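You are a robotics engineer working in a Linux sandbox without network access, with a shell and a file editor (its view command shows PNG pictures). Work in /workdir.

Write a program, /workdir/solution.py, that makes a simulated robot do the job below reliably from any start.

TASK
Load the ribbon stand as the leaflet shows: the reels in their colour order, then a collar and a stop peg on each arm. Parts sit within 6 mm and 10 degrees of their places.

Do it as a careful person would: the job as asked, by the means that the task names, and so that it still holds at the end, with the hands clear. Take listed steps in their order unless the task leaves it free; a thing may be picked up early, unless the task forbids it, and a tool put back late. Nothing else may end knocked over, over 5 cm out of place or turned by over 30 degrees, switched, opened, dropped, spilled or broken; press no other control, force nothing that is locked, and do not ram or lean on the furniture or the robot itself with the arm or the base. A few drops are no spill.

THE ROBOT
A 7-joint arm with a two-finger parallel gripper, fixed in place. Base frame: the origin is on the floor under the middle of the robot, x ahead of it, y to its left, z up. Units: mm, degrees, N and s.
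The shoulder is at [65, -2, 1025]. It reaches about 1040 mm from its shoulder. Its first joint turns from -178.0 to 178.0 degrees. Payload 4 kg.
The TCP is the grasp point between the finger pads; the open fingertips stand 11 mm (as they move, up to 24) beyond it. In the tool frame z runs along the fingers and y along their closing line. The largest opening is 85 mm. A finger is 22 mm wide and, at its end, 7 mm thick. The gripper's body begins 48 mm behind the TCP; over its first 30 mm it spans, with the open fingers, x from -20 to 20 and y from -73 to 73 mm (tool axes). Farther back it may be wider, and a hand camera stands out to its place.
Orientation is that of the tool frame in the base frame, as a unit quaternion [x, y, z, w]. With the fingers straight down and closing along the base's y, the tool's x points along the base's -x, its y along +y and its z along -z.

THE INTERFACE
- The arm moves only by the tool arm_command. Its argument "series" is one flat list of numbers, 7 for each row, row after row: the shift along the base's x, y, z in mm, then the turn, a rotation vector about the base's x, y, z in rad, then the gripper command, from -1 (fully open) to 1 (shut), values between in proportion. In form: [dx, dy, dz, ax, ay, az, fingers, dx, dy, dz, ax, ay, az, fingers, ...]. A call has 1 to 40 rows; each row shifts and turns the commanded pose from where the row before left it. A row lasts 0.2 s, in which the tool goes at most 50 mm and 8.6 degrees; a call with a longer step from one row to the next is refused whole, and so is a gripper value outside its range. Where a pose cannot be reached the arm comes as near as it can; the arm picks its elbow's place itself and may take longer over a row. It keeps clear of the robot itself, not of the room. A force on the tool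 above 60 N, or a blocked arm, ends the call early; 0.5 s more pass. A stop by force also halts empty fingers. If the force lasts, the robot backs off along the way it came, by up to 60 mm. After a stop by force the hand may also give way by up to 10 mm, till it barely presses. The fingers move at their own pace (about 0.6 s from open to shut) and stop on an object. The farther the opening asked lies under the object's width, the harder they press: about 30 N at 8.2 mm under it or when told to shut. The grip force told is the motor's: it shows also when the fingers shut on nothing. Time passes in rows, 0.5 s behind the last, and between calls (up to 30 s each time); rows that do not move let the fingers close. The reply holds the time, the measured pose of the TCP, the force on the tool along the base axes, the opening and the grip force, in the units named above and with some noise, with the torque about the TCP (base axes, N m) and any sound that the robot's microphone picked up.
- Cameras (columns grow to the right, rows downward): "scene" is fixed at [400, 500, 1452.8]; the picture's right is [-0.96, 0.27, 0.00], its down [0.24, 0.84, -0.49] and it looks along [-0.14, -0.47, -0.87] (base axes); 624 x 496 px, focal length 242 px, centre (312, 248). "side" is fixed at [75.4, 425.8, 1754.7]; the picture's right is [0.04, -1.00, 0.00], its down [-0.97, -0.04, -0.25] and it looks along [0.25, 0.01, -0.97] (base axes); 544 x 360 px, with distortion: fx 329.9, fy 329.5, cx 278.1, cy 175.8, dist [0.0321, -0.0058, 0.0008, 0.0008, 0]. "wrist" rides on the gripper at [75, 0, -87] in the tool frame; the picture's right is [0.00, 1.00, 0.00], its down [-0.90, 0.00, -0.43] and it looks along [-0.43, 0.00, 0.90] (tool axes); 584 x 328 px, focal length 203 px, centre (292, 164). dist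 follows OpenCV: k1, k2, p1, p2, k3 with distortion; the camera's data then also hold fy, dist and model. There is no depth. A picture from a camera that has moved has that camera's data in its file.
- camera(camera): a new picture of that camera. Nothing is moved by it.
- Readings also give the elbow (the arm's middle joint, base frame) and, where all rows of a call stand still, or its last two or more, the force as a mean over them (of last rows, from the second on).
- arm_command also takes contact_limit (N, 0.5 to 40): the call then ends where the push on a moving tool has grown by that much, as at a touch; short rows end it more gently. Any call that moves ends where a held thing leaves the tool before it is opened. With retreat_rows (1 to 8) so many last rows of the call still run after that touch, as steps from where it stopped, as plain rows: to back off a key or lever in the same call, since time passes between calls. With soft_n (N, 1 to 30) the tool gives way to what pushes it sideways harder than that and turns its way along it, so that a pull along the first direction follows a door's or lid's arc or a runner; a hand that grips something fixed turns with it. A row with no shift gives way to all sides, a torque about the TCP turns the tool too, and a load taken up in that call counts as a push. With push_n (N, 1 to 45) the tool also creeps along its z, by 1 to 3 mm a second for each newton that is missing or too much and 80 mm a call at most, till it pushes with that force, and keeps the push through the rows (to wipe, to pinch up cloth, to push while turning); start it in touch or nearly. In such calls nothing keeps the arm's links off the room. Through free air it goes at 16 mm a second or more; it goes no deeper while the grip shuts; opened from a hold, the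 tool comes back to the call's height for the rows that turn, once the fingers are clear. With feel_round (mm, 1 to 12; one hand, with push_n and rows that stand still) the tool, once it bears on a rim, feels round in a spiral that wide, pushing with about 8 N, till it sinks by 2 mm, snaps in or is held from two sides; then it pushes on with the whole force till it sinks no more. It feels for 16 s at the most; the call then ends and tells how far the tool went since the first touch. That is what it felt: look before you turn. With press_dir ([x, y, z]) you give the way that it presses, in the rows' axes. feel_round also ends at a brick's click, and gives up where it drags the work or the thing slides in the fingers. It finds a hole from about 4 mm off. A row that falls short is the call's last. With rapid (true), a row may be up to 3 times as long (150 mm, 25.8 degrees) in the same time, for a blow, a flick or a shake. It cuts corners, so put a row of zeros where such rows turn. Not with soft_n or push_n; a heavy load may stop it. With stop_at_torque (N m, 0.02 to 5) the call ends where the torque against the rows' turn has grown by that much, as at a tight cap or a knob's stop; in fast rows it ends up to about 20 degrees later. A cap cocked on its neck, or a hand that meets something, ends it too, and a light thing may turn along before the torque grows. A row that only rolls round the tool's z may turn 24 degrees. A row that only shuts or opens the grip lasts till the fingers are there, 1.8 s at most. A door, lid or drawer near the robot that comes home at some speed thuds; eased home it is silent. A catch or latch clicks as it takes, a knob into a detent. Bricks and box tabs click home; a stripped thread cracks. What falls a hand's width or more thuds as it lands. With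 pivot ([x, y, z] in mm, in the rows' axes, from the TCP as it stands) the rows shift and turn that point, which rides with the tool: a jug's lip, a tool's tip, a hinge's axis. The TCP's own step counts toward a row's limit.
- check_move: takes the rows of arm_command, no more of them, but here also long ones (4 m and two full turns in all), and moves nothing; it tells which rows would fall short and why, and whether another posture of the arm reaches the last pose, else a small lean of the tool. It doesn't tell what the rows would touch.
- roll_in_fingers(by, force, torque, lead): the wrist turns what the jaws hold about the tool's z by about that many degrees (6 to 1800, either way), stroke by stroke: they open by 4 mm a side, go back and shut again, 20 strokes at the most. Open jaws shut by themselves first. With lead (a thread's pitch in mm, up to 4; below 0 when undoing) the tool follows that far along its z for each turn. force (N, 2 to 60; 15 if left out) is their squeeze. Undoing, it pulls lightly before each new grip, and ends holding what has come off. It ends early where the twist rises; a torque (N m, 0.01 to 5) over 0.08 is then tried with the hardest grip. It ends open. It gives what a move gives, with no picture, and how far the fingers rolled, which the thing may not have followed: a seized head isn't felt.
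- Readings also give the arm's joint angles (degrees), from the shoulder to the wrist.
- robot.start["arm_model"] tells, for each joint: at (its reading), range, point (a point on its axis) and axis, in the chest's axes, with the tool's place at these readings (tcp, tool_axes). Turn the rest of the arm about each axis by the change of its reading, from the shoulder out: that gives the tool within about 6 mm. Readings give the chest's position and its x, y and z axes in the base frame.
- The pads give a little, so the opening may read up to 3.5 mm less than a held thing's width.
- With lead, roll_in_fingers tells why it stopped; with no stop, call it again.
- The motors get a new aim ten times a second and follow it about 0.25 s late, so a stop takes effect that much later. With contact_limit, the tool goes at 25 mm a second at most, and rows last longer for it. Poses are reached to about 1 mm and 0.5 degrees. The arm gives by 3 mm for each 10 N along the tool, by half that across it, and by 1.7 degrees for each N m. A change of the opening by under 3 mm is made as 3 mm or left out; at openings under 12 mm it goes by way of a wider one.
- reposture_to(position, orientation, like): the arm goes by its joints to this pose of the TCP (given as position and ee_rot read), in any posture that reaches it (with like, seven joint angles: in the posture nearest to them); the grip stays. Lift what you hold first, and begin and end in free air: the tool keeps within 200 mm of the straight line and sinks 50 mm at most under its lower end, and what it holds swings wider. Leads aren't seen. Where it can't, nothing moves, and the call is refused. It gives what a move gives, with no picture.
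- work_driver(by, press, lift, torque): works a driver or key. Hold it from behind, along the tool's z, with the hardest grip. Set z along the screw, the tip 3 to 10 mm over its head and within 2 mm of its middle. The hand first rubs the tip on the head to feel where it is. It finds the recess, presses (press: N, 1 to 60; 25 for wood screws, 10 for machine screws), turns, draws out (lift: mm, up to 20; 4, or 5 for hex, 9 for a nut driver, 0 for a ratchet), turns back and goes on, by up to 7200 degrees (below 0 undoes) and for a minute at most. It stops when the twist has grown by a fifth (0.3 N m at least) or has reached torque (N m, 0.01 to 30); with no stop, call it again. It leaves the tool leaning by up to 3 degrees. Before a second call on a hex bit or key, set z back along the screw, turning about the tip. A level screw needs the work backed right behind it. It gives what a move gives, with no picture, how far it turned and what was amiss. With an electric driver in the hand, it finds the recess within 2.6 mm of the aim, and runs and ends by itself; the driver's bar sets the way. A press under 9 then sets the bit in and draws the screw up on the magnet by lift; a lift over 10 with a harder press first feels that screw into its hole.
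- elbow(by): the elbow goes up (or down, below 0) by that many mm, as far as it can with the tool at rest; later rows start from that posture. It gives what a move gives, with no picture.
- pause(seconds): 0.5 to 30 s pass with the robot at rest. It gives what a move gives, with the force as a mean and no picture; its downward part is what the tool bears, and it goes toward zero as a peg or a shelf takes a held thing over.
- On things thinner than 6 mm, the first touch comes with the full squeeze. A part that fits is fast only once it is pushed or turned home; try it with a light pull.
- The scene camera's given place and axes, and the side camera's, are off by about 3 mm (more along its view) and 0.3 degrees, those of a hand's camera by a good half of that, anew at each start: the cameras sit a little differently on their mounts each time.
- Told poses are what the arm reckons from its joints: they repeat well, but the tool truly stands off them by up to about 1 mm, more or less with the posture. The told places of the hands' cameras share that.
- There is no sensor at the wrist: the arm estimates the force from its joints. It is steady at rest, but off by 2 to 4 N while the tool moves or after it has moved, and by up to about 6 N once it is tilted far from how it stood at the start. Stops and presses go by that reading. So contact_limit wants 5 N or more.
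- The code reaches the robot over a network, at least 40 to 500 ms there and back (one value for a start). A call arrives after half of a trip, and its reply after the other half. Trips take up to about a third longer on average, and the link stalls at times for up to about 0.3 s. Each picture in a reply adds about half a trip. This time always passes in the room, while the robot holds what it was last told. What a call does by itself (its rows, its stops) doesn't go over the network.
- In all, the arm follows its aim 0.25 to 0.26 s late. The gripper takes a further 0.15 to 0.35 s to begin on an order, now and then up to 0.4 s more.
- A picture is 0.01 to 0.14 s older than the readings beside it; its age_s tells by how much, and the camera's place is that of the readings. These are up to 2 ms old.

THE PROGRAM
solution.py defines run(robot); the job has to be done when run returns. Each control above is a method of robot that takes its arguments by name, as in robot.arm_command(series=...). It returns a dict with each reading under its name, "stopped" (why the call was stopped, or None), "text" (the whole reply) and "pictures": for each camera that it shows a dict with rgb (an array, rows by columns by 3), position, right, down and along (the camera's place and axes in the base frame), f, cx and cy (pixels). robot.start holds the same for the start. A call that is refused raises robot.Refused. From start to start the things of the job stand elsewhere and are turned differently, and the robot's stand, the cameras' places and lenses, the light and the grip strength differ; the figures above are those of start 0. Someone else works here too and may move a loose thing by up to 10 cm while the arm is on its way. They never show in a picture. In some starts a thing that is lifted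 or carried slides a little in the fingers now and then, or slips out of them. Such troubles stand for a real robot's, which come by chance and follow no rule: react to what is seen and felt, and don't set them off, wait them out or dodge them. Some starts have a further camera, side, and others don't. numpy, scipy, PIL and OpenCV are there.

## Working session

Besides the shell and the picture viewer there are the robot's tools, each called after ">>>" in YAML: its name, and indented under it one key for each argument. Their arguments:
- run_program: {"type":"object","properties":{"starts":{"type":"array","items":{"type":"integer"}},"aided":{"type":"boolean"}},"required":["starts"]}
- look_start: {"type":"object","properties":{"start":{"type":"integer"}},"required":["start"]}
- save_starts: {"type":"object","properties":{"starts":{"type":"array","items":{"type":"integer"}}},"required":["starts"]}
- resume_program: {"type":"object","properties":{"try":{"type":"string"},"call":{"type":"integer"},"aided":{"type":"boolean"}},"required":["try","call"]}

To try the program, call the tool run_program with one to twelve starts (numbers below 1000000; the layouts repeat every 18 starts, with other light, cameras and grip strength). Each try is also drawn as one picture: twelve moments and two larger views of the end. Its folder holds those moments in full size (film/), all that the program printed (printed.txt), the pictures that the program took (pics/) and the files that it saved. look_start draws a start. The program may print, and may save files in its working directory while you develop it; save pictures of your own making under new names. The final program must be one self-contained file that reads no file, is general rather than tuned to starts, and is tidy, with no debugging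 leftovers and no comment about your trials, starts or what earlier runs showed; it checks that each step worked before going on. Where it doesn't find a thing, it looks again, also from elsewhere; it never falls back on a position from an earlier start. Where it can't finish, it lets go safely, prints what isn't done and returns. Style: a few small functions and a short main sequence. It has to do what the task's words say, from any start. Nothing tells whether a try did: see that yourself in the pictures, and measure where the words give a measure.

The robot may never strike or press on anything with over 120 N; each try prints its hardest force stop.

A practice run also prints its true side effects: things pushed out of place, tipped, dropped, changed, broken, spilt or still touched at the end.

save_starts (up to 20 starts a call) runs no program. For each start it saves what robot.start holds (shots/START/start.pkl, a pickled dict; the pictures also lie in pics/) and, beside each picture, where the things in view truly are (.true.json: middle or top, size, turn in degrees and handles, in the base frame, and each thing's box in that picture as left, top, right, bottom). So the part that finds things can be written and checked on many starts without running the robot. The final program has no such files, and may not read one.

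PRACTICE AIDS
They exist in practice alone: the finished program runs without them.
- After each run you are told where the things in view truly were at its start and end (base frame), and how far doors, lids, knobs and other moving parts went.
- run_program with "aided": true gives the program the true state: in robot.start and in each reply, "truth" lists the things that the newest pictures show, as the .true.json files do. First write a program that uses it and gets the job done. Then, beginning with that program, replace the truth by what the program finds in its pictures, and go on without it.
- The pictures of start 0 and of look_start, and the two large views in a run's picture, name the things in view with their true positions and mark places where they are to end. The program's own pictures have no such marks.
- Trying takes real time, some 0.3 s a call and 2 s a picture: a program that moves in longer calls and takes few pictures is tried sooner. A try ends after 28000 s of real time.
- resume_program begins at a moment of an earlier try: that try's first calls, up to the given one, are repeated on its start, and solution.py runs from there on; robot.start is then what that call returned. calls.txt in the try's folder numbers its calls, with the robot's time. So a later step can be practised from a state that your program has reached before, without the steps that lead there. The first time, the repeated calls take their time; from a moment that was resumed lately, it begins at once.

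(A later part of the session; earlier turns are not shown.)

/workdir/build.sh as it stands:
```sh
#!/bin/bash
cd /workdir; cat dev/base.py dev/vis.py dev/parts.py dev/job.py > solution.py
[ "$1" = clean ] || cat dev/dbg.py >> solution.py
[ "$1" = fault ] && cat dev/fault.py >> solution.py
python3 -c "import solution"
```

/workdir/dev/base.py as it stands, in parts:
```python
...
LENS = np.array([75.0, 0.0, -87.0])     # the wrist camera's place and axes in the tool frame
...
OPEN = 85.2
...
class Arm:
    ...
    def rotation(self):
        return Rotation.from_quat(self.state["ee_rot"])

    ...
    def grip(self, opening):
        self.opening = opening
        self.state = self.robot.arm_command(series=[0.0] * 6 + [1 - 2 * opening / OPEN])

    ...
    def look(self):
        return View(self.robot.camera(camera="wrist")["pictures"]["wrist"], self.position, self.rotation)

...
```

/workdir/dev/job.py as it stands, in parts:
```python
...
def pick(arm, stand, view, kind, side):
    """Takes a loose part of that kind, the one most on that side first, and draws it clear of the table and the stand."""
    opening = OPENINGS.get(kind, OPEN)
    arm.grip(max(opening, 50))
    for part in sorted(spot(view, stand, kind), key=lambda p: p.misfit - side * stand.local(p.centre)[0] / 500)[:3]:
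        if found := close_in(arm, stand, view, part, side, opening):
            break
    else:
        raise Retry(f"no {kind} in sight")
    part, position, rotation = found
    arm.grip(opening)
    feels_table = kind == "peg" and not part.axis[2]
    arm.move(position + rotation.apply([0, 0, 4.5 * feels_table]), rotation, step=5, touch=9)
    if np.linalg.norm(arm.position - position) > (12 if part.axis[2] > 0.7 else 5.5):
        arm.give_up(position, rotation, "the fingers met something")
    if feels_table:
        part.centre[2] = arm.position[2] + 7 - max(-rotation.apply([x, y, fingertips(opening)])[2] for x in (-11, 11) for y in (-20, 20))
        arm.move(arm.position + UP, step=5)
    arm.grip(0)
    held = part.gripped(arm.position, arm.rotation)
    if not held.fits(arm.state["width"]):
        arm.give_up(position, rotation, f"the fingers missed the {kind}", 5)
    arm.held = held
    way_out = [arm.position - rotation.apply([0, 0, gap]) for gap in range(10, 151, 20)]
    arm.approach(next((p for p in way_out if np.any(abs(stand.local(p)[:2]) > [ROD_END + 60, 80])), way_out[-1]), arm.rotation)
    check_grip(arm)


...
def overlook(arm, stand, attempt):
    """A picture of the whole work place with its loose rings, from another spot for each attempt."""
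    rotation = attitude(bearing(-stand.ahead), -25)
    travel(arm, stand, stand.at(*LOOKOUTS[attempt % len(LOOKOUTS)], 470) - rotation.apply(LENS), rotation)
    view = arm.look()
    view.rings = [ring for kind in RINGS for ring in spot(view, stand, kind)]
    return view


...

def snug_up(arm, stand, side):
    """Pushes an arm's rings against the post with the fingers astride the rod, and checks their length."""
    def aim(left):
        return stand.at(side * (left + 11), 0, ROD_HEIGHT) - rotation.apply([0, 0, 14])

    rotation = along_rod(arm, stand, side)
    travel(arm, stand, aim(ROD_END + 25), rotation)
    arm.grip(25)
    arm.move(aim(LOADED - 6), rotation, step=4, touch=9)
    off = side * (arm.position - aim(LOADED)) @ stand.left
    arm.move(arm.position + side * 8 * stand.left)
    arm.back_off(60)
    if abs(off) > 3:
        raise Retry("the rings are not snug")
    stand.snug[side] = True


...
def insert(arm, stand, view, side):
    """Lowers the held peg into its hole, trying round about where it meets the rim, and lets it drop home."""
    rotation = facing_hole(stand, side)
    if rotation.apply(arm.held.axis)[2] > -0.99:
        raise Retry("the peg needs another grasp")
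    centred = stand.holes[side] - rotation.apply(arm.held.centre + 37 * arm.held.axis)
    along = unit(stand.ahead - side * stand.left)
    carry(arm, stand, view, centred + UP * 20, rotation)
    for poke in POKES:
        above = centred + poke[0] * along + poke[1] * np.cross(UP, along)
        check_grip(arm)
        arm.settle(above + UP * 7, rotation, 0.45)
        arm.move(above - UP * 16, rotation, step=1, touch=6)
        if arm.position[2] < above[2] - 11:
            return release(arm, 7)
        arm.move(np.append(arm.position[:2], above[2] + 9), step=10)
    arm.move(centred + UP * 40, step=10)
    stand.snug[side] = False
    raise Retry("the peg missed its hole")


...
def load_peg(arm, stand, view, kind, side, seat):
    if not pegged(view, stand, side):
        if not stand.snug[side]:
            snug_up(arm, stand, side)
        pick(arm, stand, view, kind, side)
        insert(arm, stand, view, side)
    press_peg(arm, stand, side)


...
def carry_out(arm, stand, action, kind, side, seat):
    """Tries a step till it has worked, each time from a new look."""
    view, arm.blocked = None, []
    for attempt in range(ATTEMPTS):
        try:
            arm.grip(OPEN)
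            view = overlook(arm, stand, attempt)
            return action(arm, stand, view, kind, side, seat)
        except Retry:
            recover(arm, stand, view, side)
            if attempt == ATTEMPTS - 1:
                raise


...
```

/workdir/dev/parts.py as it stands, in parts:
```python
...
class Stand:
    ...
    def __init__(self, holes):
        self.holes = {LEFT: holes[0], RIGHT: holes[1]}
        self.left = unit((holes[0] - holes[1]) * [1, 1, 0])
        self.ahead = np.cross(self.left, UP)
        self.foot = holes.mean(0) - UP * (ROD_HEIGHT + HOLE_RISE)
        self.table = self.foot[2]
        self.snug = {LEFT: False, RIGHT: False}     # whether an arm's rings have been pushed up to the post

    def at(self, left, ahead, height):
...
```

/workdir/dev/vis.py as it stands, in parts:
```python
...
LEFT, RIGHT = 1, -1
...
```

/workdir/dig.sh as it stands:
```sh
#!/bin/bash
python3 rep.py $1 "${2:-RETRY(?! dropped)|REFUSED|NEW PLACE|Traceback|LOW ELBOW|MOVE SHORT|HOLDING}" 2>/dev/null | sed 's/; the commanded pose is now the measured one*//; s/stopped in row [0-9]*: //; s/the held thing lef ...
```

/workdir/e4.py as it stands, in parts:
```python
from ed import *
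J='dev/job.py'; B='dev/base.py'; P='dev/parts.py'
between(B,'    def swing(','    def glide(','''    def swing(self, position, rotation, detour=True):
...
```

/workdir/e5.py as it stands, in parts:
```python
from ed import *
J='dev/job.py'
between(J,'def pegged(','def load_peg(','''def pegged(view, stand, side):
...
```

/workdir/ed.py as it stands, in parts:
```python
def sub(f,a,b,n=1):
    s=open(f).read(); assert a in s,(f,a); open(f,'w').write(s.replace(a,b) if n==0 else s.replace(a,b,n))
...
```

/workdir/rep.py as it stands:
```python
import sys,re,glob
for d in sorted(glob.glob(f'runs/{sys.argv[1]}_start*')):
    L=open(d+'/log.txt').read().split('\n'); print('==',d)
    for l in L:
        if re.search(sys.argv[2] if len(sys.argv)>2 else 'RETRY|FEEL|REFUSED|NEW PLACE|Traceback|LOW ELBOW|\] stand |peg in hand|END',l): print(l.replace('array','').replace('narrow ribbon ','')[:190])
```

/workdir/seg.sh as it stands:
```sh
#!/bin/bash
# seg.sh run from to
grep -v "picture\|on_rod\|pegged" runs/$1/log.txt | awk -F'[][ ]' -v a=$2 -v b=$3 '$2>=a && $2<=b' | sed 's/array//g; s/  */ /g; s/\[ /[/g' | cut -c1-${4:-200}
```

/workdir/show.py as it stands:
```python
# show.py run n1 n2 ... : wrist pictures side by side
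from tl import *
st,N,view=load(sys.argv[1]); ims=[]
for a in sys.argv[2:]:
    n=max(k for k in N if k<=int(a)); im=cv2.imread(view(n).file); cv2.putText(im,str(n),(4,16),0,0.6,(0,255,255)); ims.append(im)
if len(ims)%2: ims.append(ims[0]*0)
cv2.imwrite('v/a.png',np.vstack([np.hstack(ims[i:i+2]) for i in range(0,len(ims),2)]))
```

```bash
cd /workdir && python3 - <<'E'
from ed import *
sub('dev/job.py','''            arm.grip(OPEN)
            view = overlook''','''            view = overlook''')
sub('dev/job.py','''- rotation.apply(LENS), rotation)
    view = arm.look()
    view.rings''','''- rotation.apply(LENS), rotation)
    arm.grip(OPEN)
    view = arm.look()
    view.rings''')
sub('dev/job.py','''    stand.snug[side] = True
''','')
sub('dev/job.py','''    stand.snug[side] = False
''','')
sub('dev/job.py','''        if not stand.snug[side]:
            snug_up(arm, stand, side)
''','''        snug_up(arm, stand, side)
''')
sub('dev/parts.py','''        self.snug = {LEFT: False, RIGHT: False}     # whether an arm's rings have been pushed up to the post
''','')
E
grep -n "snug" dev/*.py; ./seg.sh 028_start87 300 920 150 | grep "RETRY\|NEW PL\|close_in\|guarded" | sed -n '1,400p' | tail -75 | head -40
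```

```text
dev/job.py:307:def snug_up(arm, stand, side):
dev/job.py:320:        raise Retry("the rings are not snug")
dev/job.py:369:        snug_up(arm, stand, side)
[302 554s] close_in (([-94.7, -164.8, 38. ]), ([135.3, 0. , 180. ]))
[304 558s] guarded: short by [-0.9 0. -0.4]
[315 576s] guarded: short by [-3.1 0.3 0.3]
[328 600s] close_in (([94.7, -164.6, 38. ]), ([-45.4, 0. , -180. ]))
[330 604s] guarded: short by [-0.2 0.2 -1. ]
[339 619s] RETRY-DROP green [163.5 -10. 118.1] 29.31048664236038
[342 623s] RETRY dropped at [163.8 7. 117.9] w 0.0
[350 634s] NEW PLACE narrow ribbon reel [165.7 9.3 28. ] -140.0 90
[361 655s] close_in (([170.4, 7.4, 37.5]), ([-52.2, 15. , 165. ]))
[363 659s] guarded: short by [-0.9 0.1 -0.6]
[372 680s] guarded: short by [3.4 -0.8 -0.3]
[385 704s] close_in (([-274.3, -164.8, 29. ]), ([135.1, 0. , 180. ]))
[387 709s] guarded: short by [-0.1 0.2 -1.2]
[393 720s] RETRY-DROP collar [-175.4 -10. 118.2] 53.514037864378494
[396 724s] RETRY dropped at [-175.4 21.9 117.8] w 0.0
[404 738s] NEW PLACE wooden collar [15.1 -155.4 19. ] 180.0 90
[421 779s] close_in (([13.6, -152.7, 30.8]), ([-91.2, -15. , -150. ]))
[423 783s] guarded: short by [-6. -2.5 10.4]
[423 783s] RETRY the fingers met something at [7.5 -155.2 41.1] w 66.4
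[436 815s] close_in (([18.2, -148.5, 28.8]), ([-88.9, -15. , 180. ]))
[438 820s] guarded: short by [-1.3 0.9 9.2]
[438 820s] RETRY the fingers met something at [16.9 -147.6 37.9] w 66.4
[452 852s] close_in (([8. , -159.3, 28.8]), ([92.4, 15. , 180. ]))
[454 856s] guarded: short by [-1.2 1.8 9.5]
[454 856s] RETRY the fingers met something at [6.8 -157.5 38.2] w 66.4
[486 928s] close_in None
[494 949s] close_in (([263.7, -165.2, 29. ]), ([135.7, 0. , 180. ]))
[496 953s] guarded: short by [-0.7 0.1 -0.8]
[510 978s] guarded: short by [-3. -0.1 0.8]
[539 1042s] close_in None
[539 1042s] RETRY no collar in sight at [-62. -179.6 156.4] w 65.9
[568 1103s] close_in None
[568 1103s] RETRY no collar in sight at [-62.4 -178.3 155.9] w 66.4
[597 1167s] close_in None
[597 1167s] RETRY no collar in sight at [-9.1 -122.1 173.8] w 66.4
[614 1198s] close_in (([13.5, -152.7, 30.8]), ([-92.1, -15. , -150. ]))
[616 1202s] guarded: short by [-6.4 -2.4 10.4]
[616 1202s] RETRY the fingers met something at [7. -155. 41.1] w 66.4
[629 1228s] close_in (([18.5, -148.6, 28.8]), ([-89.3, -15. , -180. ]))
[631 1233s] guarded: short by [-2.8 1.2 9.5]
```

```bash
cd /workdir && python3 - <<'E'
from ed import *
sub('dev/job.py','(12 if part.axis[2] > 0.7 else 5.5)','(5.5 if kind == "peg" else 12)')
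E
./build.sh
```

```text
(no output)
```

>>> run_program:
  starts: [88,89,90,91,92,93,94,95,96,97,98,99]
  aided: true

```text
start 88: the program ran to its end; ended at 713 s after 374 calls; force stops 0; side effects: none; picture: runs/029_start88/film.png
truly, at the start (base frame, mm): narrow ribbon reel middle [332.0, 464.0, 763.0], turned 130.0 degrees; narrow ribbon reel middle [549.0, 247.0, 763.0], turned 130.0 degrees; narrow ribbon reel middle [373.0, 423.0, 763.0], turned 130.0 degrees; narrow ribbon reel middle [590.0, 206.0, 763.0], turned 130.0 degrees; narrow ribbon reel middle [291.0, 505.0, 763.0], turned 130.0 degrees; narrow ribbon reel middle [508.0, 288.0, 763.0], turned 130.0 degrees; wooden collar middle [250.0, 546.0, 754.0], turned -49.0 degrees; stop peg middle [466.0, 390.0, 737.0], turned 26.0 degrees; wooden collar middle [631.0, 165.0, 754.0], turned -49.0 degrees; stop peg middle [444.0, 247.0, 737.0], turned 65.0 degrees
truly, at the end (base frame, mm): narrow ribbon reel middle [537.0, 492.0, 838.0], turned 45.0 degrees; narrow ribbon reel middle [519.0, 511.0, 838.0], turned 45.0 degrees; narrow ribbon reel middle [501.0, 529.0, 838.0], turned 45.0 degrees; narrow ribbon reel middle [577.0, 452.0, 838.0], turned 45.0 degrees; narrow ribbon reel middle [595.0, 434.0, 838.0], turned 45.0 degrees; narrow ribbon reel middle [614.0, 416.0, 838.0], turned 45.0 degrees; wooden collar middle [486.0, 543.0, 838.0], turned 45.0 degrees; stop peg middle [474.0, 556.0, 844.0], turned 81.0 degrees; wooden collar middle [628.0, 402.0, 838.0], turned 45.0 degrees; stop peg middle [641.0, 389.0, 844.0], turned 169.0 degrees
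truly, parts that move: light switch rocker turns from -7 (shut) to 7 (open) degrees: 7 at the start, 7 to 7 on the way, 7 at the end

start 89: the program ran to its end; ended at 799 s after 376 calls; force stops 0; side effects: none; picture: runs/029_start89/film.png
truly, at the start (base frame, mm): narrow ribbon reel middle [262.0, 464.0, 763.0], turned 130.0 degrees; narrow ribbon reel middle [478.0, 247.0, 763.0], turned 130.0 degrees; narrow ribbon reel middle [303.0, 423.0, 763.0], turned 130.0 degrees; narrow ribbon reel middle [519.0, 206.0, 763.0], turned 130.0 degrees; narrow ribbon reel middle [221.0, 505.0, 763.0], turned 130.0 degrees; narrow ribbon reel middle [437.0, 288.0, 763.0], turned 130.0 degrees; wooden collar middle [180.0, 546.0, 754.0], turned -49.0 degrees; stop peg middle [404.0, 393.0, 737.0], turned 33.0 degrees; wooden collar middle [560.0, 165.0, 754.0], turned -49.0 degrees; stop peg middle [420.0, 229.0, 737.0], turned -45.0 degrees
truly, at the end (base frame, mm): narrow ribbon reel middle [467.0, 492.0, 838.0], turned 45.0 degrees; narrow ribbon reel middle [448.0, 511.0, 838.0], turned 45.0 degrees; narrow ribbon reel middle [430.0, 529.0, 838.0], turned 45.0 degrees; narrow ribbon reel middle [506.0, 452.0, 838.0], turned 45.0 degrees; narrow ribbon reel middle [525.0, 434.0, 838.0], turned 45.0 degrees; narrow ribbon reel middle [543.0, 416.0, 838.0], turned 45.0 degrees; wooden collar middle [416.0, 543.0, 838.0], turned 45.0 degrees; stop peg middle [403.0, 556.0, 844.0], turned 90.0 degrees; wooden collar middle [557.0, 402.0, 838.0], turned 45.0 degrees; stop peg middle [569.0, 389.0, 844.0], turned 166.0 degrees
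truly, parts that move: light switch rocker turns from -7 (shut) to 7 (open) degrees: 7 at the start, 7 to 7 on the way, 7 at the end

start 90: the program ran to its end; ended at 781 s after 408 calls; force stops 0; side effects: none; picture: runs/029_start90/film.png
truly, at the start (base frame, mm): narrow ribbon reel middle [226.0, 499.0, 763.0], turned 130.0 degrees; narrow ribbon reel middle [443.0, 283.0, 763.0], turned 130.0 degrees; narrow ribbon reel middle [267.0, 458.0, 763.0], turned 130.0 degrees; narrow ribbon reel middle [484.0, 242.0, 763.0], turned 130.0 degrees; narrow ribbon reel middle [185.0, 540.0, 763.0], turned 130.0 degrees; narrow ribbon reel middle [402.0, 324.0, 763.0], turned 130.0 degrees; wooden collar middle [144.0, 581.0, 754.0], turned -49.0 degrees; stop peg middle [219.0, 417.0, 737.0], turned 17.0 degrees; wooden collar middle [525.0, 201.0, 754.0], turned -49.0 degrees; stop peg middle [582.0, 234.0, 737.0], turned 8.0 degrees
truly, at the end (base frame, mm): narrow ribbon reel middle [431.0, 527.0, 838.0], turned 45.0 degrees; narrow ribbon reel middle [413.0, 546.0, 838.0], turned 45.0 degrees; narrow ribbon reel middle [395.0, 564.0, 838.0], turned 45.0 degrees; narrow ribbon reel middle [471.0, 488.0, 838.0], turned 45.0 degrees; narrow ribbon reel middle [489.0, 469.0, 838.0], turned 45.0 degrees; narrow ribbon reel middle [508.0, 451.0, 838.0], turned 45.0 degrees; wooden collar middle [380.0, 578.0, 838.0], turned 45.0 degrees; stop peg middle [367.0, 591.0, 844.0], turned 79.0 degrees; wooden collar middle [522.0, 437.0, 838.0], turned 45.0 degrees; stop peg middle [535.0, 424.0, 844.0], turned 13.0 degrees
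truly, parts that move: light switch rocker turns from -7 (shut) to 7 (open) degrees: 7 at the start, 7 to 7 on the way, 7 at the end

start 91: the program ran to its end; ended at 752 s after 390 calls; force stops 0; side effects: none; picture: runs/029_start91/film.png
truly, at the start (base frame, mm): narrow ribbon reel middle [368.0, 429.0, 763.0], turned 130.0 degrees; narrow ribbon reel middle [584.0, 212.0, 763.0], turned 130.0 degrees; narrow ribbon reel middle [409.0, 387.0, 763.0], turned 130.0 degrees; narrow ribbon reel middle [625.0, 171.0, 763.0], turned 130.0 degrees; narrow ribbon reel middle [327.0, 470.0, 763.0], turned 130.0 degrees; narrow ribbon reel middle [543.0, 253.0, 763.0], turned 130.0 degrees; wooden collar middle [286.0, 511.0, 754.0], turned -49.0 degrees; stop peg middle [479.0, 189.0, 737.0], turned 168.0 degrees; wooden collar middle [666.0, 130.0, 754.0], turned -49.0 degrees; stop peg middle [468.0, 469.0, 737.0], turned 11.0 degrees
truly, at the end (base frame, mm): narrow ribbon reel middle [573.0, 457.0, 838.0], turned 45.0 degrees; narrow ribbon reel middle [554.0, 475.0, 838.0], turned 45.0 degrees; narrow ribbon reel middle [536.0, 494.0, 838.0], turned 45.0 degrees; narrow ribbon reel middle [612.0, 417.0, 838.0], turned 45.0 degrees; narrow ribbon reel middle [631.0, 399.0, 838.0], turned 45.0 degrees; narrow ribbon reel middle [649.0, 380.0, 838.0], turned 45.0 degrees; wooden collar middle [522.0, 508.0, 838.0], turned 45.0 degrees; stop peg middle [675.0, 354.0, 844.0], turned -169.0 degrees; wooden collar middle [663.0, 366.0, 838.0], turned 45.0 degrees; stop peg middle [509.0, 520.0, 844.0], turned 96.0 degrees
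truly, parts that move: light switch rocker turns from -7 (shut) to 7 (open) degrees: 7 at the start, 7 to 7 on the way, 7 at the end

start 92: the program ran to its end; ended at 1203 s after 569 calls; force stops 0; side effects: none; picture: runs/029_start92/film.png
truly, at the start (base frame, mm): narrow ribbon reel middle [262.0, 535.0, 763.0], turned 130.0 degrees; narrow ribbon reel middle [478.0, 318.0, 763.0], turned 130.0 degrees; narrow ribbon reel middle [303.0, 494.0, 763.0], turned 130.0 degrees; narrow ribbon reel middle [519.0, 277.0, 763.0], turned 130.0 degrees; narrow ribbon reel middle [221.0, 576.0, 763.0], turned 130.0 degrees; narrow ribbon reel middle [437.0, 359.0, 763.0], turned 130.0 degrees; wooden collar middle [180.0, 617.0, 754.0], turned -49.0 degrees; stop peg middle [467.0, 455.0, 737.0], turned -154.0 degrees; wooden collar middle [560.0, 236.0, 754.0], turned -49.0 degrees; stop peg middle [118.0, 567.0, 737.0], turned -79.0 degrees
truly, at the end (base frame, mm): narrow ribbon reel middle [466.0, 563.0, 838.0], turned 45.0 degrees; narrow ribbon reel middle [448.0, 581.0, 838.0], turned 45.0 degrees; narrow ribbon reel middle [430.0, 600.0, 838.0], turned 45.0 degrees; narrow ribbon reel middle [506.0, 523.0, 838.0], turned 45.0 degrees; narrow ribbon reel middle [525.0, 505.0, 838.0], turned 45.0 degrees; narrow ribbon reel middle [543.0, 486.0, 838.0], turned 45.0 degrees; wooden collar middle [416.0, 614.0, 838.0], turned 45.0 degrees; stop peg middle [570.0, 460.0, 844.0], turned 79.0 degrees; wooden collar middle [557.0, 472.0, 838.0], turned 45.0 degrees; stop peg middle [403.0, 627.0, 844.0], turned 72.0 degrees
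truly, parts that move: light switch rocker turns from -7 (shut) to 7 (open) degrees: 7 at the start, 7 to 7 on the way, 7 at the end

start 93: the program ran to its end; ended at 966 s after 436 calls; force stops 0; side effects: none; picture: runs/029_start93/film.png
truly, at the start (base frame, mm): narrow ribbon reel middle [262.0, 464.0, 763.0], turned 130.0 degrees; narrow ribbon reel middle [478.0, 247.0, 763.0], turned 130.0 degrees; narrow ribbon reel middle [303.0, 423.0, 763.0], turned 130.0 degrees; narrow ribbon reel middle [519.0, 206.0, 763.0], turned 130.0 degrees; narrow ribbon reel middle [221.0, 505.0, 763.0], turned 130.0 degrees; narrow ribbon reel middle [437.0, 288.0, 763.0], turned 130.0 degrees; wooden collar middle [180.0, 546.0, 754.0], turned -49.0 degrees; stop peg middle [384.0, 241.0, 737.0], turned 80.0 degrees; wooden collar middle [560.0, 165.0, 754.0], turned -49.0 degrees; stop peg middle [342.0, 523.0, 737.0], turned -179.0 degrees
truly, at the end (base frame, mm): narrow ribbon reel middle [467.0, 492.0, 838.0], turned 45.0 degrees; narrow ribbon reel middle [448.0, 511.0, 838.0], turned 45.0 degrees; narrow ribbon reel middle [430.0, 529.0, 838.0], turned 45.0 degrees; narrow ribbon reel middle [506.0, 453.0, 838.0], turned 45.0 degrees; narrow ribbon reel middle [525.0, 434.0, 838.0], turned 45.0 degrees; narrow ribbon reel middle [543.0, 416.0, 838.0], turned 45.0 degrees; wooden collar middle [416.0, 543.0, 838.0], turned 45.0 degrees; stop peg middle [569.0, 389.0, 844.0], turned 169.0 degrees; wooden collar middle [557.0, 402.0, 838.0], turned 45.0 degrees; stop peg middle [403.0, 556.0, 844.0], turned 103.0 degrees
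truly, parts that move: light switch rocker turns from -7 (shut) to 7 (open) degrees: 7 at the start, 7 to 7 on the way, 7 at the end

start 94: the program ran to its end; ended at 836 s after 416 calls; force stops 0; side effects: none; picture: runs/029_start94/film.png
truly, at the start (base frame, mm): narrow ribbon reel middle [368.0, 429.0, 763.0], turned 130.0 degrees; narrow ribbon reel middle [584.0, 212.0, 763.0], turned 130.0 degrees; narrow ribbon reel middle [409.0, 387.0, 763.0], turned 130.0 degrees; narrow ribbon reel middle [625.0, 171.0, 763.0], turned 130.0 degrees; narrow ribbon reel middle [327.0, 470.0, 763.0], turned 130.0 degrees; narrow ribbon reel middle [543.0, 253.0, 763.0], turned 130.0 degrees; wooden collar middle [286.0, 511.0, 754.0], turned -49.0 degrees; stop peg middle [414.0, 618.0, 737.0], turned -168.0 degrees; wooden collar middle [666.0, 130.0, 754.0], turned -49.0 degrees; stop peg middle [563.0, 95.0, 737.0], turned -80.0 degrees; waxed holder block middle [794.0, -12.0, 746.0], turned 43.0 degrees
truly, at the end (base frame, mm): narrow ribbon reel middle [573.0, 457.0, 838.0], turned 45.0 degrees; narrow ribbon reel middle [554.0, 475.0, 838.0], turned 45.0 degrees; narrow ribbon reel middle [536.0, 494.0, 838.0], turned 45.0 degrees; narrow ribbon reel middle [612.0, 417.0, 838.0], turned 45.0 degrees; narrow ribbon reel middle [631.0, 399.0, 838.0], turned 45.0 degrees; narrow ribbon reel middle [649.0, 380.0, 838.0], turned 45.0 degrees; wooden collar middle [522.0, 508.0, 838.0], turned 45.0 degrees; stop peg middle [509.0, 520.0, 844.0], turned 123.0 degrees; wooden collar middle [663.0, 366.0, 838.0], turned 45.0 degrees; stop peg middle [676.0, 354.0, 844.0], turned 164.0 degrees
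truly, parts that move: light switch rocker turns from -7 (shut) to 7 (open) degrees: 7 at the start, 7 to 7 on the way, 7 at the end

start 95: the program ran to its end; ended at 1070 s after 509 calls; force stops 0; side effects: none; picture: runs/029_start95/film.png
truly, at the start (base frame, mm): narrow ribbon reel middle [297.0, 429.0, 763.0], turned 130.0 degrees; narrow ribbon reel middle [513.0, 212.0, 763.0], turned 130.0 degrees; narrow ribbon reel middle [338.0, 387.0, 763.0], turned 130.0 degrees; narrow ribbon reel middle [554.0, 171.0, 763.0], turned 130.0 degrees; narrow ribbon reel middle [256.0, 470.0, 763.0], turned 130.0 degrees; narrow ribbon reel middle [472.0, 253.0, 763.0], turned 130.0 degrees; wooden collar middle [215.0, 511.0, 754.0], turned -49.0 degrees; stop peg middle [256.0, 373.0, 737.0], turned -36.0 degrees; wooden collar middle [595.0, 130.0, 754.0], turned -49.0 degrees; stop peg middle [738.0, 183.0, 737.0], turned 58.0 degrees; waxed holder block middle [723.0, -12.0, 746.0], turned 43.0 degrees
truly, at the end (base frame, mm): narrow ribbon reel middle [502.0, 457.0, 838.0], turned 45.0 degrees; narrow ribbon reel middle [483.0, 475.0, 838.0], turned 45.0 degrees; narrow ribbon reel middle [465.0, 493.0, 838.0], turned -135.0 degrees; narrow ribbon reel middle [542.0, 417.0, 838.0], turned 45.0 degrees; narrow ribbon reel middle [560.0, 399.0, 838.0], turned 45.0 degrees; narrow ribbon reel middle [578.0, 380.0, 838.0], turned 45.0 degrees; wooden collar middle [451.0, 507.0, 838.0], turned 45.0 degrees; stop peg middle [438.0, 521.0, 844.0], turned 56.0 degrees; wooden collar middle [593.0, 366.0, 838.0], turned 45.0 degrees; stop peg middle [605.0, 353.0, 844.0], turned -9.0 degrees
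truly, parts that move: light switch rocker turns from -7 (shut) to 7 (open) degrees: 7 at the start, 7 to 7 on the way, 7 at the end

start 96: the program ran to its end; ended at 858 s after 428 calls; force stops 0; side effects: none; picture: runs/029_start96/film.png
truly, at the start (base frame, mm): narrow ribbon reel middle [191.0, 393.0, 763.0], turned 130.0 degrees; narrow ribbon reel middle [407.0, 177.0, 763.0], turned 130.0 degrees; narrow ribbon reel middle [232.0, 352.0, 763.0], turned 130.0 degrees; narrow ribbon reel middle [448.0, 136.0, 763.0], turned 130.0 degrees; narrow ribbon reel middle [150.0, 434.0, 763.0], turned 130.0 degrees; narrow ribbon reel middle [366.0, 218.0, 763.0], turned 130.0 degrees; wooden collar middle [109.0, 475.0, 754.0], turned -49.0 degrees; stop peg middle [355.0, 290.0, 737.0], turned -32.0 degrees; wooden collar middle [489.0, 95.0, 754.0], turned -49.0 degrees; stop peg middle [304.0, 461.0, 737.0], turned 134.0 degrees
truly, at the end (base frame, mm): narrow ribbon reel middle [396.0, 421.0, 838.0], turned 45.0 degrees; narrow ribbon reel middle [378.0, 440.0, 838.0], turned 45.0 degrees; narrow ribbon reel middle [359.0, 458.0, 838.0], turned 45.0 degrees; narrow ribbon reel middle [436.0, 382.0, 838.0], turned 45.0 degrees; narrow ribbon reel middle [454.0, 363.0, 838.0], turned 45.0 degrees; narrow ribbon reel middle [472.0, 345.0, 838.0], turned 45.0 degrees; wooden collar middle [345.0, 472.0, 838.0], turned 45.0 degrees; stop peg middle [499.0, 318.0, 844.0], turned 124.0 degrees; wooden collar middle [487.0, 331.0, 838.0], turned 45.0 degrees; stop peg middle [332.0, 485.0, 844.0], turned 79.0 degrees

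start 97: the program ran to its end; ended at 1057 s after 517 calls; force stops 0; side effects: none; picture: runs/029_start97/film.png
truly, at the start (base frame, mm): narrow ribbon reel middle [368.0, 429.0, 763.0], turned 130.0 degrees; narrow ribbon reel middle [584.0, 212.0, 763.0], turned 130.0 degrees; narrow ribbon reel middle [409.0, 387.0, 763.0], turned 130.0 degrees; narrow ribbon reel middle [625.0, 171.0, 763.0], turned 130.0 degrees; narrow ribbon reel middle [327.0, 470.0, 763.0], turned 130.0 degrees; narrow ribbon reel middle [543.0, 253.0, 763.0], turned 130.0 degrees; wooden collar middle [286.0, 511.0, 754.0], turned -45.0 degrees; stop peg middle [503.0, 173.0, 737.0], turned -92.0 degrees; wooden collar middle [666.0, 130.0, 754.0], turned -49.0 degrees; stop peg middle [280.0, 612.0, 737.0], turned 82.0 degrees
truly, at the end (base frame, mm): narrow ribbon reel middle [573.0, 457.0, 838.0], turned 45.0 degrees; narrow ribbon reel middle [554.0, 475.0, 838.0], turned 45.0 degrees; narrow ribbon reel middle [536.0, 494.0, 838.0], turned 45.0 degrees; narrow ribbon reel middle [612.0, 417.0, 838.0], turned 45.0 degrees; narrow ribbon reel middle [631.0, 399.0, 838.0], turned 45.0 degrees; narrow ribbon reel middle [649.0, 380.0, 838.0], turned 45.0 degrees; wooden collar middle [522.0, 508.0, 838.0], turned 45.0 degrees; stop peg middle [676.0, 354.0, 844.0], turned 126.0 degrees; wooden collar middle [663.0, 366.0, 838.0], turned 45.0 degrees; stop peg middle [509.0, 520.0, 844.0], turned 146.0 degrees
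truly, parts that move: light switch rocker turns from -7 (shut) to 7 (open) degrees: 7 at the start, 7 to 7 on the way, 7 at the end

start 98: the program ran to its end; ended at 889 s after 453 calls; force stops 0; side effects: none; picture: runs/029_start98/film.png
truly, at the start (base frame, mm): narrow ribbon reel middle [262.0, 322.0, 763.0], turned 130.0 degrees; narrow ribbon reel middle [478.0, 106.0, 763.0], turned 130.0 degrees; narrow ribbon reel middle [303.0, 281.0, 763.0], turned 130.0 degrees; narrow ribbon reel middle [519.0, 65.0, 763.0], turned 130.0 degrees; narrow ribbon reel middle [221.0, 363.0, 763.0], turned 130.0 degrees; narrow ribbon reel middle [437.0, 147.0, 763.0], turned 130.0 degrees; wooden collar middle [180.0, 404.0, 754.0], turned -49.0 degrees; stop peg middle [382.0, 275.0, 737.0], turned 85.0 degrees; wooden collar middle [560.0, 24.0, 754.0], turned -49.0 degrees; stop peg middle [498.0, -34.0, 737.0], turned -159.0 degrees
truly, at the end (base frame, mm): narrow ribbon reel middle [467.0, 351.0, 838.0], turned 45.0 degrees; narrow ribbon reel middle [448.0, 369.0, 838.0], turned 45.0 degrees; narrow ribbon reel middle [430.0, 388.0, 838.0], turned 45.0 degrees; narrow ribbon reel middle [506.0, 311.0, 838.0], turned 45.0 degrees; narrow ribbon reel middle [525.0, 293.0, 838.0], turned 45.0 degrees; narrow ribbon reel middle [543.0, 274.0, 838.0], turned 45.0 degrees; wooden collar middle [416.0, 402.0, 838.0], turned 45.0 degrees; stop peg middle [403.0, 415.0, 844.0], turned -124.0 degrees; wooden collar middle [557.0, 260.0, 838.0], turned 45.0 degrees; stop peg middle [570.0, 247.0, 844.0], turned 169.0 degrees
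truly, parts that move: light switch rocker turns from -7 (shut) to 7 (open) degrees: 7 at the start, 7 to 7 on the way, 7 at the end

start 99: the program ran to its end; ended at 910 s after 418 calls; force stops 0; side effects: none; picture: runs/029_start99/film.png
truly, at the start (base frame, mm): narrow ribbon reel middle [297.0, 499.0, 763.0], turned 130.0 degrees; narrow ribbon reel middle [513.0, 283.0, 763.0], turned 130.0 degrees; narrow ribbon reel middle [338.0, 458.0, 763.0], turned 130.0 degrees; narrow ribbon reel middle [554.0, 242.0, 763.0], turned 130.0 degrees; narrow ribbon reel middle [256.0, 540.0, 763.0], turned 130.0 degrees; narrow ribbon reel middle [472.0, 324.0, 763.0], turned 130.0 degrees; wooden collar middle [215.0, 581.0, 754.0], turned -49.0 degrees; stop peg middle [380.0, 568.0, 737.0], turned 108.0 degrees; wooden collar middle [595.0, 201.0, 754.0], turned -49.0 degrees; stop peg middle [197.0, 488.0, 737.0], turned -152.0 degrees
truly, at the end (base frame, mm): narrow ribbon reel middle [502.0, 527.0, 838.0], turned 45.0 degrees; narrow ribbon reel middle [484.0, 546.0, 838.0], turned 45.0 degrees; narrow ribbon reel middle [465.0, 564.0, 838.0], turned 45.0 degrees; narrow ribbon reel middle [542.0, 488.0, 838.0], turned 45.0 degrees; narrow ribbon reel middle [560.0, 469.0, 838.0], turned 45.0 degrees; narrow ribbon reel middle [578.0, 451.0, 838.0], turned 45.0 degrees; wooden collar middle [451.0, 578.0, 838.0], turned 45.0 degrees; stop peg middle [606.0, 424.0, 844.0], turned 168.0 degrees; wooden collar middle [592.0, 437.0, 838.0], turned 45.0 degrees; stop peg middle [438.0, 591.0, 844.0], turned 58.0 degrees
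truly, parts that move: light switch rocker turns from -7 (shut) to 7 (open) degrees: 7 at the start, 7 to 7 on the way, 7 at the end
```

```bash
cd /workdir && ./dig.sh 029 'RETRY|REFUSED|NEW PLACE|Traceback|LOW ELBOW|MOVE SHORT|FEEL' 120; grep -h "END cpu" runs/029_*/log.txt
```

```text
== runs/029_start88
[266 492s] RETRY the peg needs another grasp at [-92. -232.6 31. ] w 13.7
[281 528s] NEW PLACE stop peg [-167.4 -83. 4.6] 15.0 90
== runs/029_start89
[89 165s] FEEL [-80.4 1.2 -1. ] [0.3, -1.2, -2.2]
[269 562s] RETRY the peg needs another grasp at [-126.8 -230.8 31.8] w 14.1
[285 597s] NEW PLACE stop peg [-211.8 -79.7 5.7] 0.0 90
== runs/029_start90
[1 0s] REFUSED reposture_to it found no way there; nothing moved
[272 498s] RETRY SLIP at [-308.2 -117.1 93.4] w 0.0
[280 513s] NEW PLACE stop peg [-335.3 -139.9 7.2] 8.0 90
[343 645s] RETRY the peg needs another grasp at [87.5 -235. 34.5] w 14.1
[363 689s] NEW PLACE stop peg [88.3 -80. 7.2] -90.0 90
== runs/029_start91
[247 448s] FEEL [0.1 3.5 1.4] [-4.1, 10.2, 0.1]
[278 526s] RETRY the peg needs another grasp at [-86.5 -242.9 32.1] w 14.1
[295 568s] NEW PLACE stop peg [-168.3 -80.2 6.2] 0.0 90
== runs/029_start92
[275 532s] RETRY SLIP at [-61.1 -80. 32.1] w 0.0
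[298 591s] RETRY the fingers met something at [-60.2 -78.3 33.5] w 25.9
[324 649s] RETRY the peg needs another grasp at [-70. -80.7 30.9] w 6.0
[339 686s] NEW PLACE stop peg [-194.2 -68.9 6. ] -149.0 90
[356 723s] NEW PLACE stop peg [-185.1 -3.1 6. ] 33.0 90
[357 724s] RETRY the fingers missed the peg at [-181. -64.6 23. ] w 0.0
[385 790s] RETRY the peg needs another grasp at [-198.7 -17.1 68.6] w 13.7
[403 839s] NEW PLACE stop peg [-165.9 -90.1 6. ] -134.0 90
[423 885s] RETRY the peg needs another grasp at [-178.1 -88.8 32.3] w 13.7
[438 918s] NEW PLACE stop peg [-249.4 -83.1 6. ] -165.0 90
[506 1064s] RETRY the peg needs another grasp at [285. -255.5 31.3] w 13.9
[521 1101s] NEW PLACE stop peg [168.5 -56.5 6. ] -90.0 90
== runs/029_start93
[263 561s] NEW PLACE stop peg [-63. -246.5 6.1] 79.0 90
[264 563s] RETRY the fingers missed the peg at [-102.9 -228.5 22.6] w 0.0
[292 634s] RETRY the peg needs another grasp at [-73.5 -239.5 33.8] w 13.5
[308 675s] NEW PLACE stop peg [-209.2 -83.1 6.1] 15.0 90
[372 826s] RETRY the peg needs another grasp at [168.8 -76.8 172.6] w 13.5
[387 857s] NEW PLACE stop peg [168.4 -82. 6.1] -105.0 90
== runs/029_start94
[243 466s] FEEL it sank and bears again, or is held from two sides; [-21.2 -0.2 0.1] [0.7, 0.6, -0.5]
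[271 525s] RETRY the peg needs another grasp at [-213.6 -279.3 32.7] w 13.9
[287 560s] NEW PLACE stop peg [-214.8 -72.3 6.3] -15.0 90
[351 699s] RETRY the peg needs another grasp at [262.1 8.1 32.3] w 13.9
[367 735s] NEW PLACE stop peg [169.9 -79. 6.3] -106.0 90
== runs/029_start95
[187 377s] MOVE SHORT [0.8 -2.4 -9.4] [64.4, 48.3, 3.8, 73.9, 2.5, 43.9, 71.0]
[187 377s] RETRY the green has slipped at [191.3 -2.8 106.8] w 41.5
[197 395s] NEW PLACE reel [180.2 13.6 28.5] -135.0 90
[296 595s] RETRY the peg needs another grasp at [-340.4 -25. 32. ] w 13.9
[307 618s] NEW PLACE stop peg [-159.9 -82.1 6.5] 59.0 90
[327 666s] RETRY SLIP at [-133.4 -89.2 59.2] w 0.0
[335 683s] NEW PLACE stop peg [-153.5 -84.2 6.5] 60.0 90
[355 731s] RETRY the peg needs another grasp at [-139.5 -87.6 31.5] w 13.9
[375 777s] NEW PLACE stop peg [-212.9 -53.2 6.5] 165.0 90
[444 926s] RETRY the peg needs another grasp at [139.3 -245.2 31.6] w 13.9
[460 965s] NEW PLACE stop peg [206.4 -84.7 6.5] -105.0 90
== runs/029_start96
[278 529s] RETRY the peg needs another grasp at [-38.5 -134.9 30.9] w 14.0
[294 566s] NEW PLACE stop peg [-174.8 -75.9 6.1] 0.0 90
[362 717s] RETRY the peg needs another grasp at [171.3 -82.5 131.7] w 14.0
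[380 756s] NEW PLACE stop peg [-117.5 -86.5 6.1] -125.0 90
== runs/029_start97
[314 604s] RETRY the peg needs another grasp at [-113. -260.7 31.2] w 13.9
[333 654s] NEW PLACE stop peg [-179.2 -72.9 5.9] -15.0 90
[399 802s] NEW PLACE stop peg [260.6 -129.2 5.9] -103.0 90
[400 804s] RETRY the fingers missed the peg at [334.7 -88. 23.1] w 0.0
[426 865s] RETRY the fingers missed the peg at [251.1 -115.7 30.7] w 18.5
[430 870s] MOVE SHORT [-5. -5.6 -3.9] [61.9, 50.3, -1.4, 71.4, 0.9, 58.1, -27.8]
[434 880s] NEW PLACE stop peg [254.2 -122.9 5.9] 126.0 90
[453 924s] RETRY the peg needs another grasp at [253.1 -108.9 31. ] w 13.5
[470 962s] NEW PLACE stop peg [193.4 -56.4 5.9] 15.0 90
== runs/029_start98
[228 419s] FEEL it sank and bears again, or is held from two sides; [37.8 1.1 -1.5] [-0.1, -0.2, -0.6]
[325 614s] RETRY the peg needs another grasp at [26. -102.9 31. ] w 13.6
[345 657s] NEW PLACE stop peg [126.9 -89.9 5.5] -135.0 90
[370 717s] RETRY SLIP at [138.9 -110.3 179.7] w 0.0
[377 726s] NEW PLACE stop peg [64. -49.6 5.5] 142.0 90
[396 771s] RETRY the fingers missed the peg at [56.5 -67.2 27.8] w 0.0
[404 787s] NEW PLACE stop peg [94.4 -92.7 5.5] 45.0 90
== runs/029_start99
[270 575s] RETRY the peg needs another grasp at [156.1 -86.6 144.1] w 14.0
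[288 616s] NEW PLACE stop peg [-153.7 -88.7 5.6] -120.0 90
[354 760s] RETRY the peg needs another grasp at [230.3 -241.3 31.6] w 14.0
[370 800s] NEW PLACE stop peg [166.6 -57.2 5.6] -90.0 90
[374 713s] END cpu 29
[376 799s] END cpu 29
[408 781s] END cpu 34
[390 752s] END cpu 31
[569 1202s] END cpu 55
[436 966s] END cpu 33
[416 836s] END cpu 31
[509 1070s] END cpu 44
[428 858s] END cpu 33
[517 1056s] END cpu 36
[453 888s] END cpu 34
[418 909s] END cpu 35
```

```bash
cd /workdir && ./seg.sh 029_start95 174 200 170 | grep -v rings; echo; ./seg.sh 029_start97 385 456 170 | grep -v "rings\|spot"; echo; ./seg.sh 029_start91 236 256 170 | grep -v "rings\|spot"
```

```text
[174 348s] spot green eye 476 [95.7 -164.8 31. ] ax 135/0 m1.11 err [1.6 -0.1 -1.5]
[177 354s] spot green eye 281 [94.7 -164.3 31. ] ax 135/0 m0.45 err [0.7 0.3 -1.5]
[179 359s] spot green eye 200 [95. -164.6 31. ] ax 135/0 m0.33 err [0.9 0.1 -1.5]
[179 359s] close_in (([95. , -164.6, 38. ]), ([-45.4, 0. , -180. ]))
[181 363s] guarded: short by [-0.4 0.2 -0.4]
[183 366s] picked green [0.4 -0. 6.4] [1. 0. -0.] w 57.7
[183 366s] carry to [193.6 -1.6 116.1] z [-0.2 25.9 -96.6] x [100. 0. -0.2]
[187 377s] MOVE SHORT [0.8 -2.4 -9.4] [64.4, 48.3, 3.8, 73.9, 2.5, 43.9, 71.0]
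[187 377s] RETRY the green has slipped at [191.3 -2.8 106.8] w 41.5
[189 378s] arm_command STOP stopped in row 12: touch [-0.7, -0.6, -1.0] w 41.5
[189 381s] guarded: short by [-0. 0.4 80.9]
[190 381s] arm_command STOP stopped in row 3: touch [-0.9, -0.6, -0.6] w 41.2
[190 382s] guarded: short by [0.1 -0.1 120. ]
[190 382s] release at [191.6 -2.5 67.7] [-0.9, -0.6, -0.6]
[193 386s] OVERLOOK 1
[197 395s] NEW PLACE narrow ribbon reel [180.2 13.6 28.5] -135.0 90
[198 398s] spot green eye 476 [180.4 11.7 31. ] ax 137/0 m0.59 err [0.3 -1.9 2.5]

[385 773s] guarded: short by [5.9 -0.2 -0.3]
[395 796s] close_in (([334.3, -88.6, 25. ]), ([173.7, 0. , 180. ]))
[397 801s] guarded: short by [0.3 -0.4 2.2]
[399 802s] NEW PLACE stop peg [260.6 -129.2 5.9] -103.0 90
[399 802s] before shutting (([32.9, 77.6, 16.8]), 90)
[400 804s] RETRY the fingers missed the peg at [334.7 -88. 23.1] w 0.0
[401 805s] release at [334.7 -88. 23.1] [-1.0, -0.6, 3.5]
[404 809s] OVERLOOK 1
[412 838s] guarded: short by [6. 0.2 0.9]
[421 857s] close_in (([250.4, -120.4, 25. ]), ([-145., 0., 180.]))
[423 858s] arm_command STOP stopped in row 15: touch [-0.1, -0.8, 2.4] w 26.1
[423 862s] guarded: short by [0.1 -0.4 6.5]
[425 863s] before shutting (([-10.5, -7.5, 22.4]), 90)
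[426 865s] RETRY the fingers missed the peg at [251.1 -115.7 30.7] w 18.5
[427 866s] release at [250.9 -115.7 30.6] [3.3, 4.7, -0.1]
[430 870s] MOVE SHORT [-5. -5.6 -3.9] [61.9, 50.3, -1.4, 71.4, 0.9, 58.1, -27.8]
[430 870s] OVERLOOK 2
[434 880s] NEW PLACE stop peg [254.2 -122.9 5.9] 126.0 90
[438 897s] guarded: short by [5.8 0.1 0.4]
[447 914s] close_in (([252.5, -108.4, 25. ]), ([40., 0., 180.]))
[449 919s] guarded: short by [0.8 0.1 2.5]
[451 920s] before shutting (([14.6, -0.1, 17.1]), 90)
[453 924s] picked peg [0.6 -0. 17. ] [1. 0. -0.] w 13.5
[453 924s] insert
[453 924s] RETRY the peg needs another grasp at [253.1 -108.9 31. ] w 13.5
[454 925s] SET DOWN
[454 925s] carry to [179.5 -65.3 54. ] z [-0.4 -0.3 -100. ] x [86.6 50. -0.5]

[237 433s] guarded: short by [-0.3 -0.2 -0.5]
[239 436s] picked collar [-5.6 0. 7. ] [1. -0. -0.] w 39.7
[239 436s] carry to [193.6 -1.8 116.8] z [-0.1 25.9 -96.6] x [100. 0. -0.1]
[244 445s] in hand collar [15.6 -0. -25.1] pitch -1.9 was [-5.6 0. 7. ] true (([-4. , -0.4, 5.4]), 89) w 39.7
[246 446s] arm_command STOP stopped in row 8: touch [-0.3, 3.4, 1.4] w 39.7
[246 448s] guarded: short by [29.3 -0.8 0.2]
[247 448s] FEEL [0.1 3.5 1.4] [-4.1, 10.2, 0.1]
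[248 466s] arm_command STOP stopped in row 4: touch [-1.9, 3.2, 0.4] w 39.7
[248 467s] guarded: short by [29.1 -0.4 -0.1]
[250 469s] in hand collar [-4.7 -0. 5.6] pitch -2.3 was [15.6 -0. -25.1] true (([-3.4, -0.4, 5.4]), 89) w 39.7
[252 473s] guarded: short by [3.1 0.7 -0.1]
[252 473s] release at [104.6 -0.8 115.5] [-2.7, 6.8, -0.2]
[255 476s] OVERLOOK 0
```

```bash
cd /workdir && python3 show.py 029_start91 244 250; grep -h "in hand" runs/02[2-9]_*/log.txt | grep -v "peg in" | python3 -c "
import sys,re,numpy as np
n=0
for l in sys.stdin:
    m=re.search(r'in hand (\w+) \[(.*?)\] pitch (\S+) was \[(.*?)\] true \(array\(\[(.*?)\]',l)
    if not m: continue
    e,w,t=[np.array(m[i].replace(',',' ').split(),float) for i in (2,4,5)]
    n+=1
    if np.linalg.norm(e-t)>2.5 or np.linalg.norm(w-t)>9: print(m[1],e,w,t,m[3])
print(n)"
```

```text
collar [-3.5 -0.   2.5] [-5.1  0.   7.2] [-4.7  0.4  4.9] 0.4
yellow [-1.1 -0.  16.1] [-0.3  0.   6.2] [-1.1 -0.5 16.5] 1.3
collar [ -6.4   0.  -26.2] [-5.6  0.   6.6] [ -7.5   1.3 -24.4] 0.9
blue [ 12.9  -0.  -19.4] [0.1 0.  6.7] [ 1.2  0.7 23.5] -22.9
collar [ -4.6  -0.  -12.1] [-5.8  0.   7.4] [ -4.6  -1.  -11.6] 2.3
yellow [-0.9  0.   8.1] [0.6 0.  7.2] [-1.6  0.1 10.7] -1.6
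yellow [-0.   0.  26.1] [0.2 0.  6.7] [ 0.5 -0.2 26.4] -3.3
collar [-4.2  0.   7.4] [-5.4  0.   6.6] [-6.1 -0.3 10. ] 15.2
collar [-7.1 -0.   9.1] [-5.1  0.   8.5] [-9.1  0.7 11.8] 19.8
pink [-4.4 -0.  20.1] [0.4 0.  7.1] [-4.8  0.2 20. ] 1.8
yellow [-2.4  0.   7.8] [-0.1  0.   6.8] [-0.6 -0.4  6.1] 2.6
collar [10.   0.  -2.9] [-5.1  0.   4.7] [ 7.7 -0.1  2. ] 36.8
red [-0.5  0.  17.3] [ 0.5 -0.   6.4] [-0.4  0.9 17.9] 1.3
collar [-7.5 -0.   9.8] [-6.2 -0.   8.3] [-9.   0.3 13.2] 20.2
collar [-9.9 -0.  12.3] [-5.5  0.   7.3] [-7.4 -0.5  9.9] 5.5
pink [ 0.3 -0.   3.4] [-0.3 -0.   6.6] [-1.4 -0.   5.7] -1.2
purple [ 7.6 -0.  13.2] [ 0.2 -0.   6.9] [ 8.7  0.  14. ] 0.5
collar [-16.   -0.   11.6] [-5.2  0.   6.7] [-7.3  0.3 10.8] 50.5
collar [-4.9 -0.   6.9] [-5.4 -0.   7.3] [-7.7 -0.3 10.4] -1.2
collar [-6.   0.   6.8] [-5.8  0.   8.1] [-8.1 -0.6 12.6] 39.2
collar [-6.2  0.   7.8] [-5.5 -0.   6.6] [-8.   0.3 10.3] 0.5
collar [-9.4 -0.  10.7] [-6.4 -0.   7.1] [-6.2 -0.3  9.1] 5.4
collar [-6.2  0.   5.4] [-6.3  0.   7.1] [-6.8  0.6  7.9] -0.2
collar [-4.7  0.   4.5] [-5.3  0.   6.5] [-4.8 -1.2  6.8] -1.7
collar [ 15.6  -0.  -25.1] [-5.6  0.   7. ] [-4.  -0.4  5.4] -1.9
collar [-4.7 -0.   5.6] [ 15.6  -0.  -25.1] [-3.4 -0.4  5.4] -2.3
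collar [-3.4 -0.   3.5] [-6.2  0.   7.2] [-6.3 -0.1  6.5] -0.3
pink [-0.7  0.   5.3] [0.9 0.  7.1] [ 1.7 -0.7  5.2] -0.7
collar [-4.4 -0.   4.7] [-6.5 -0.   7.3] [-6.2 -0.2  6.8] -1.0
615
```

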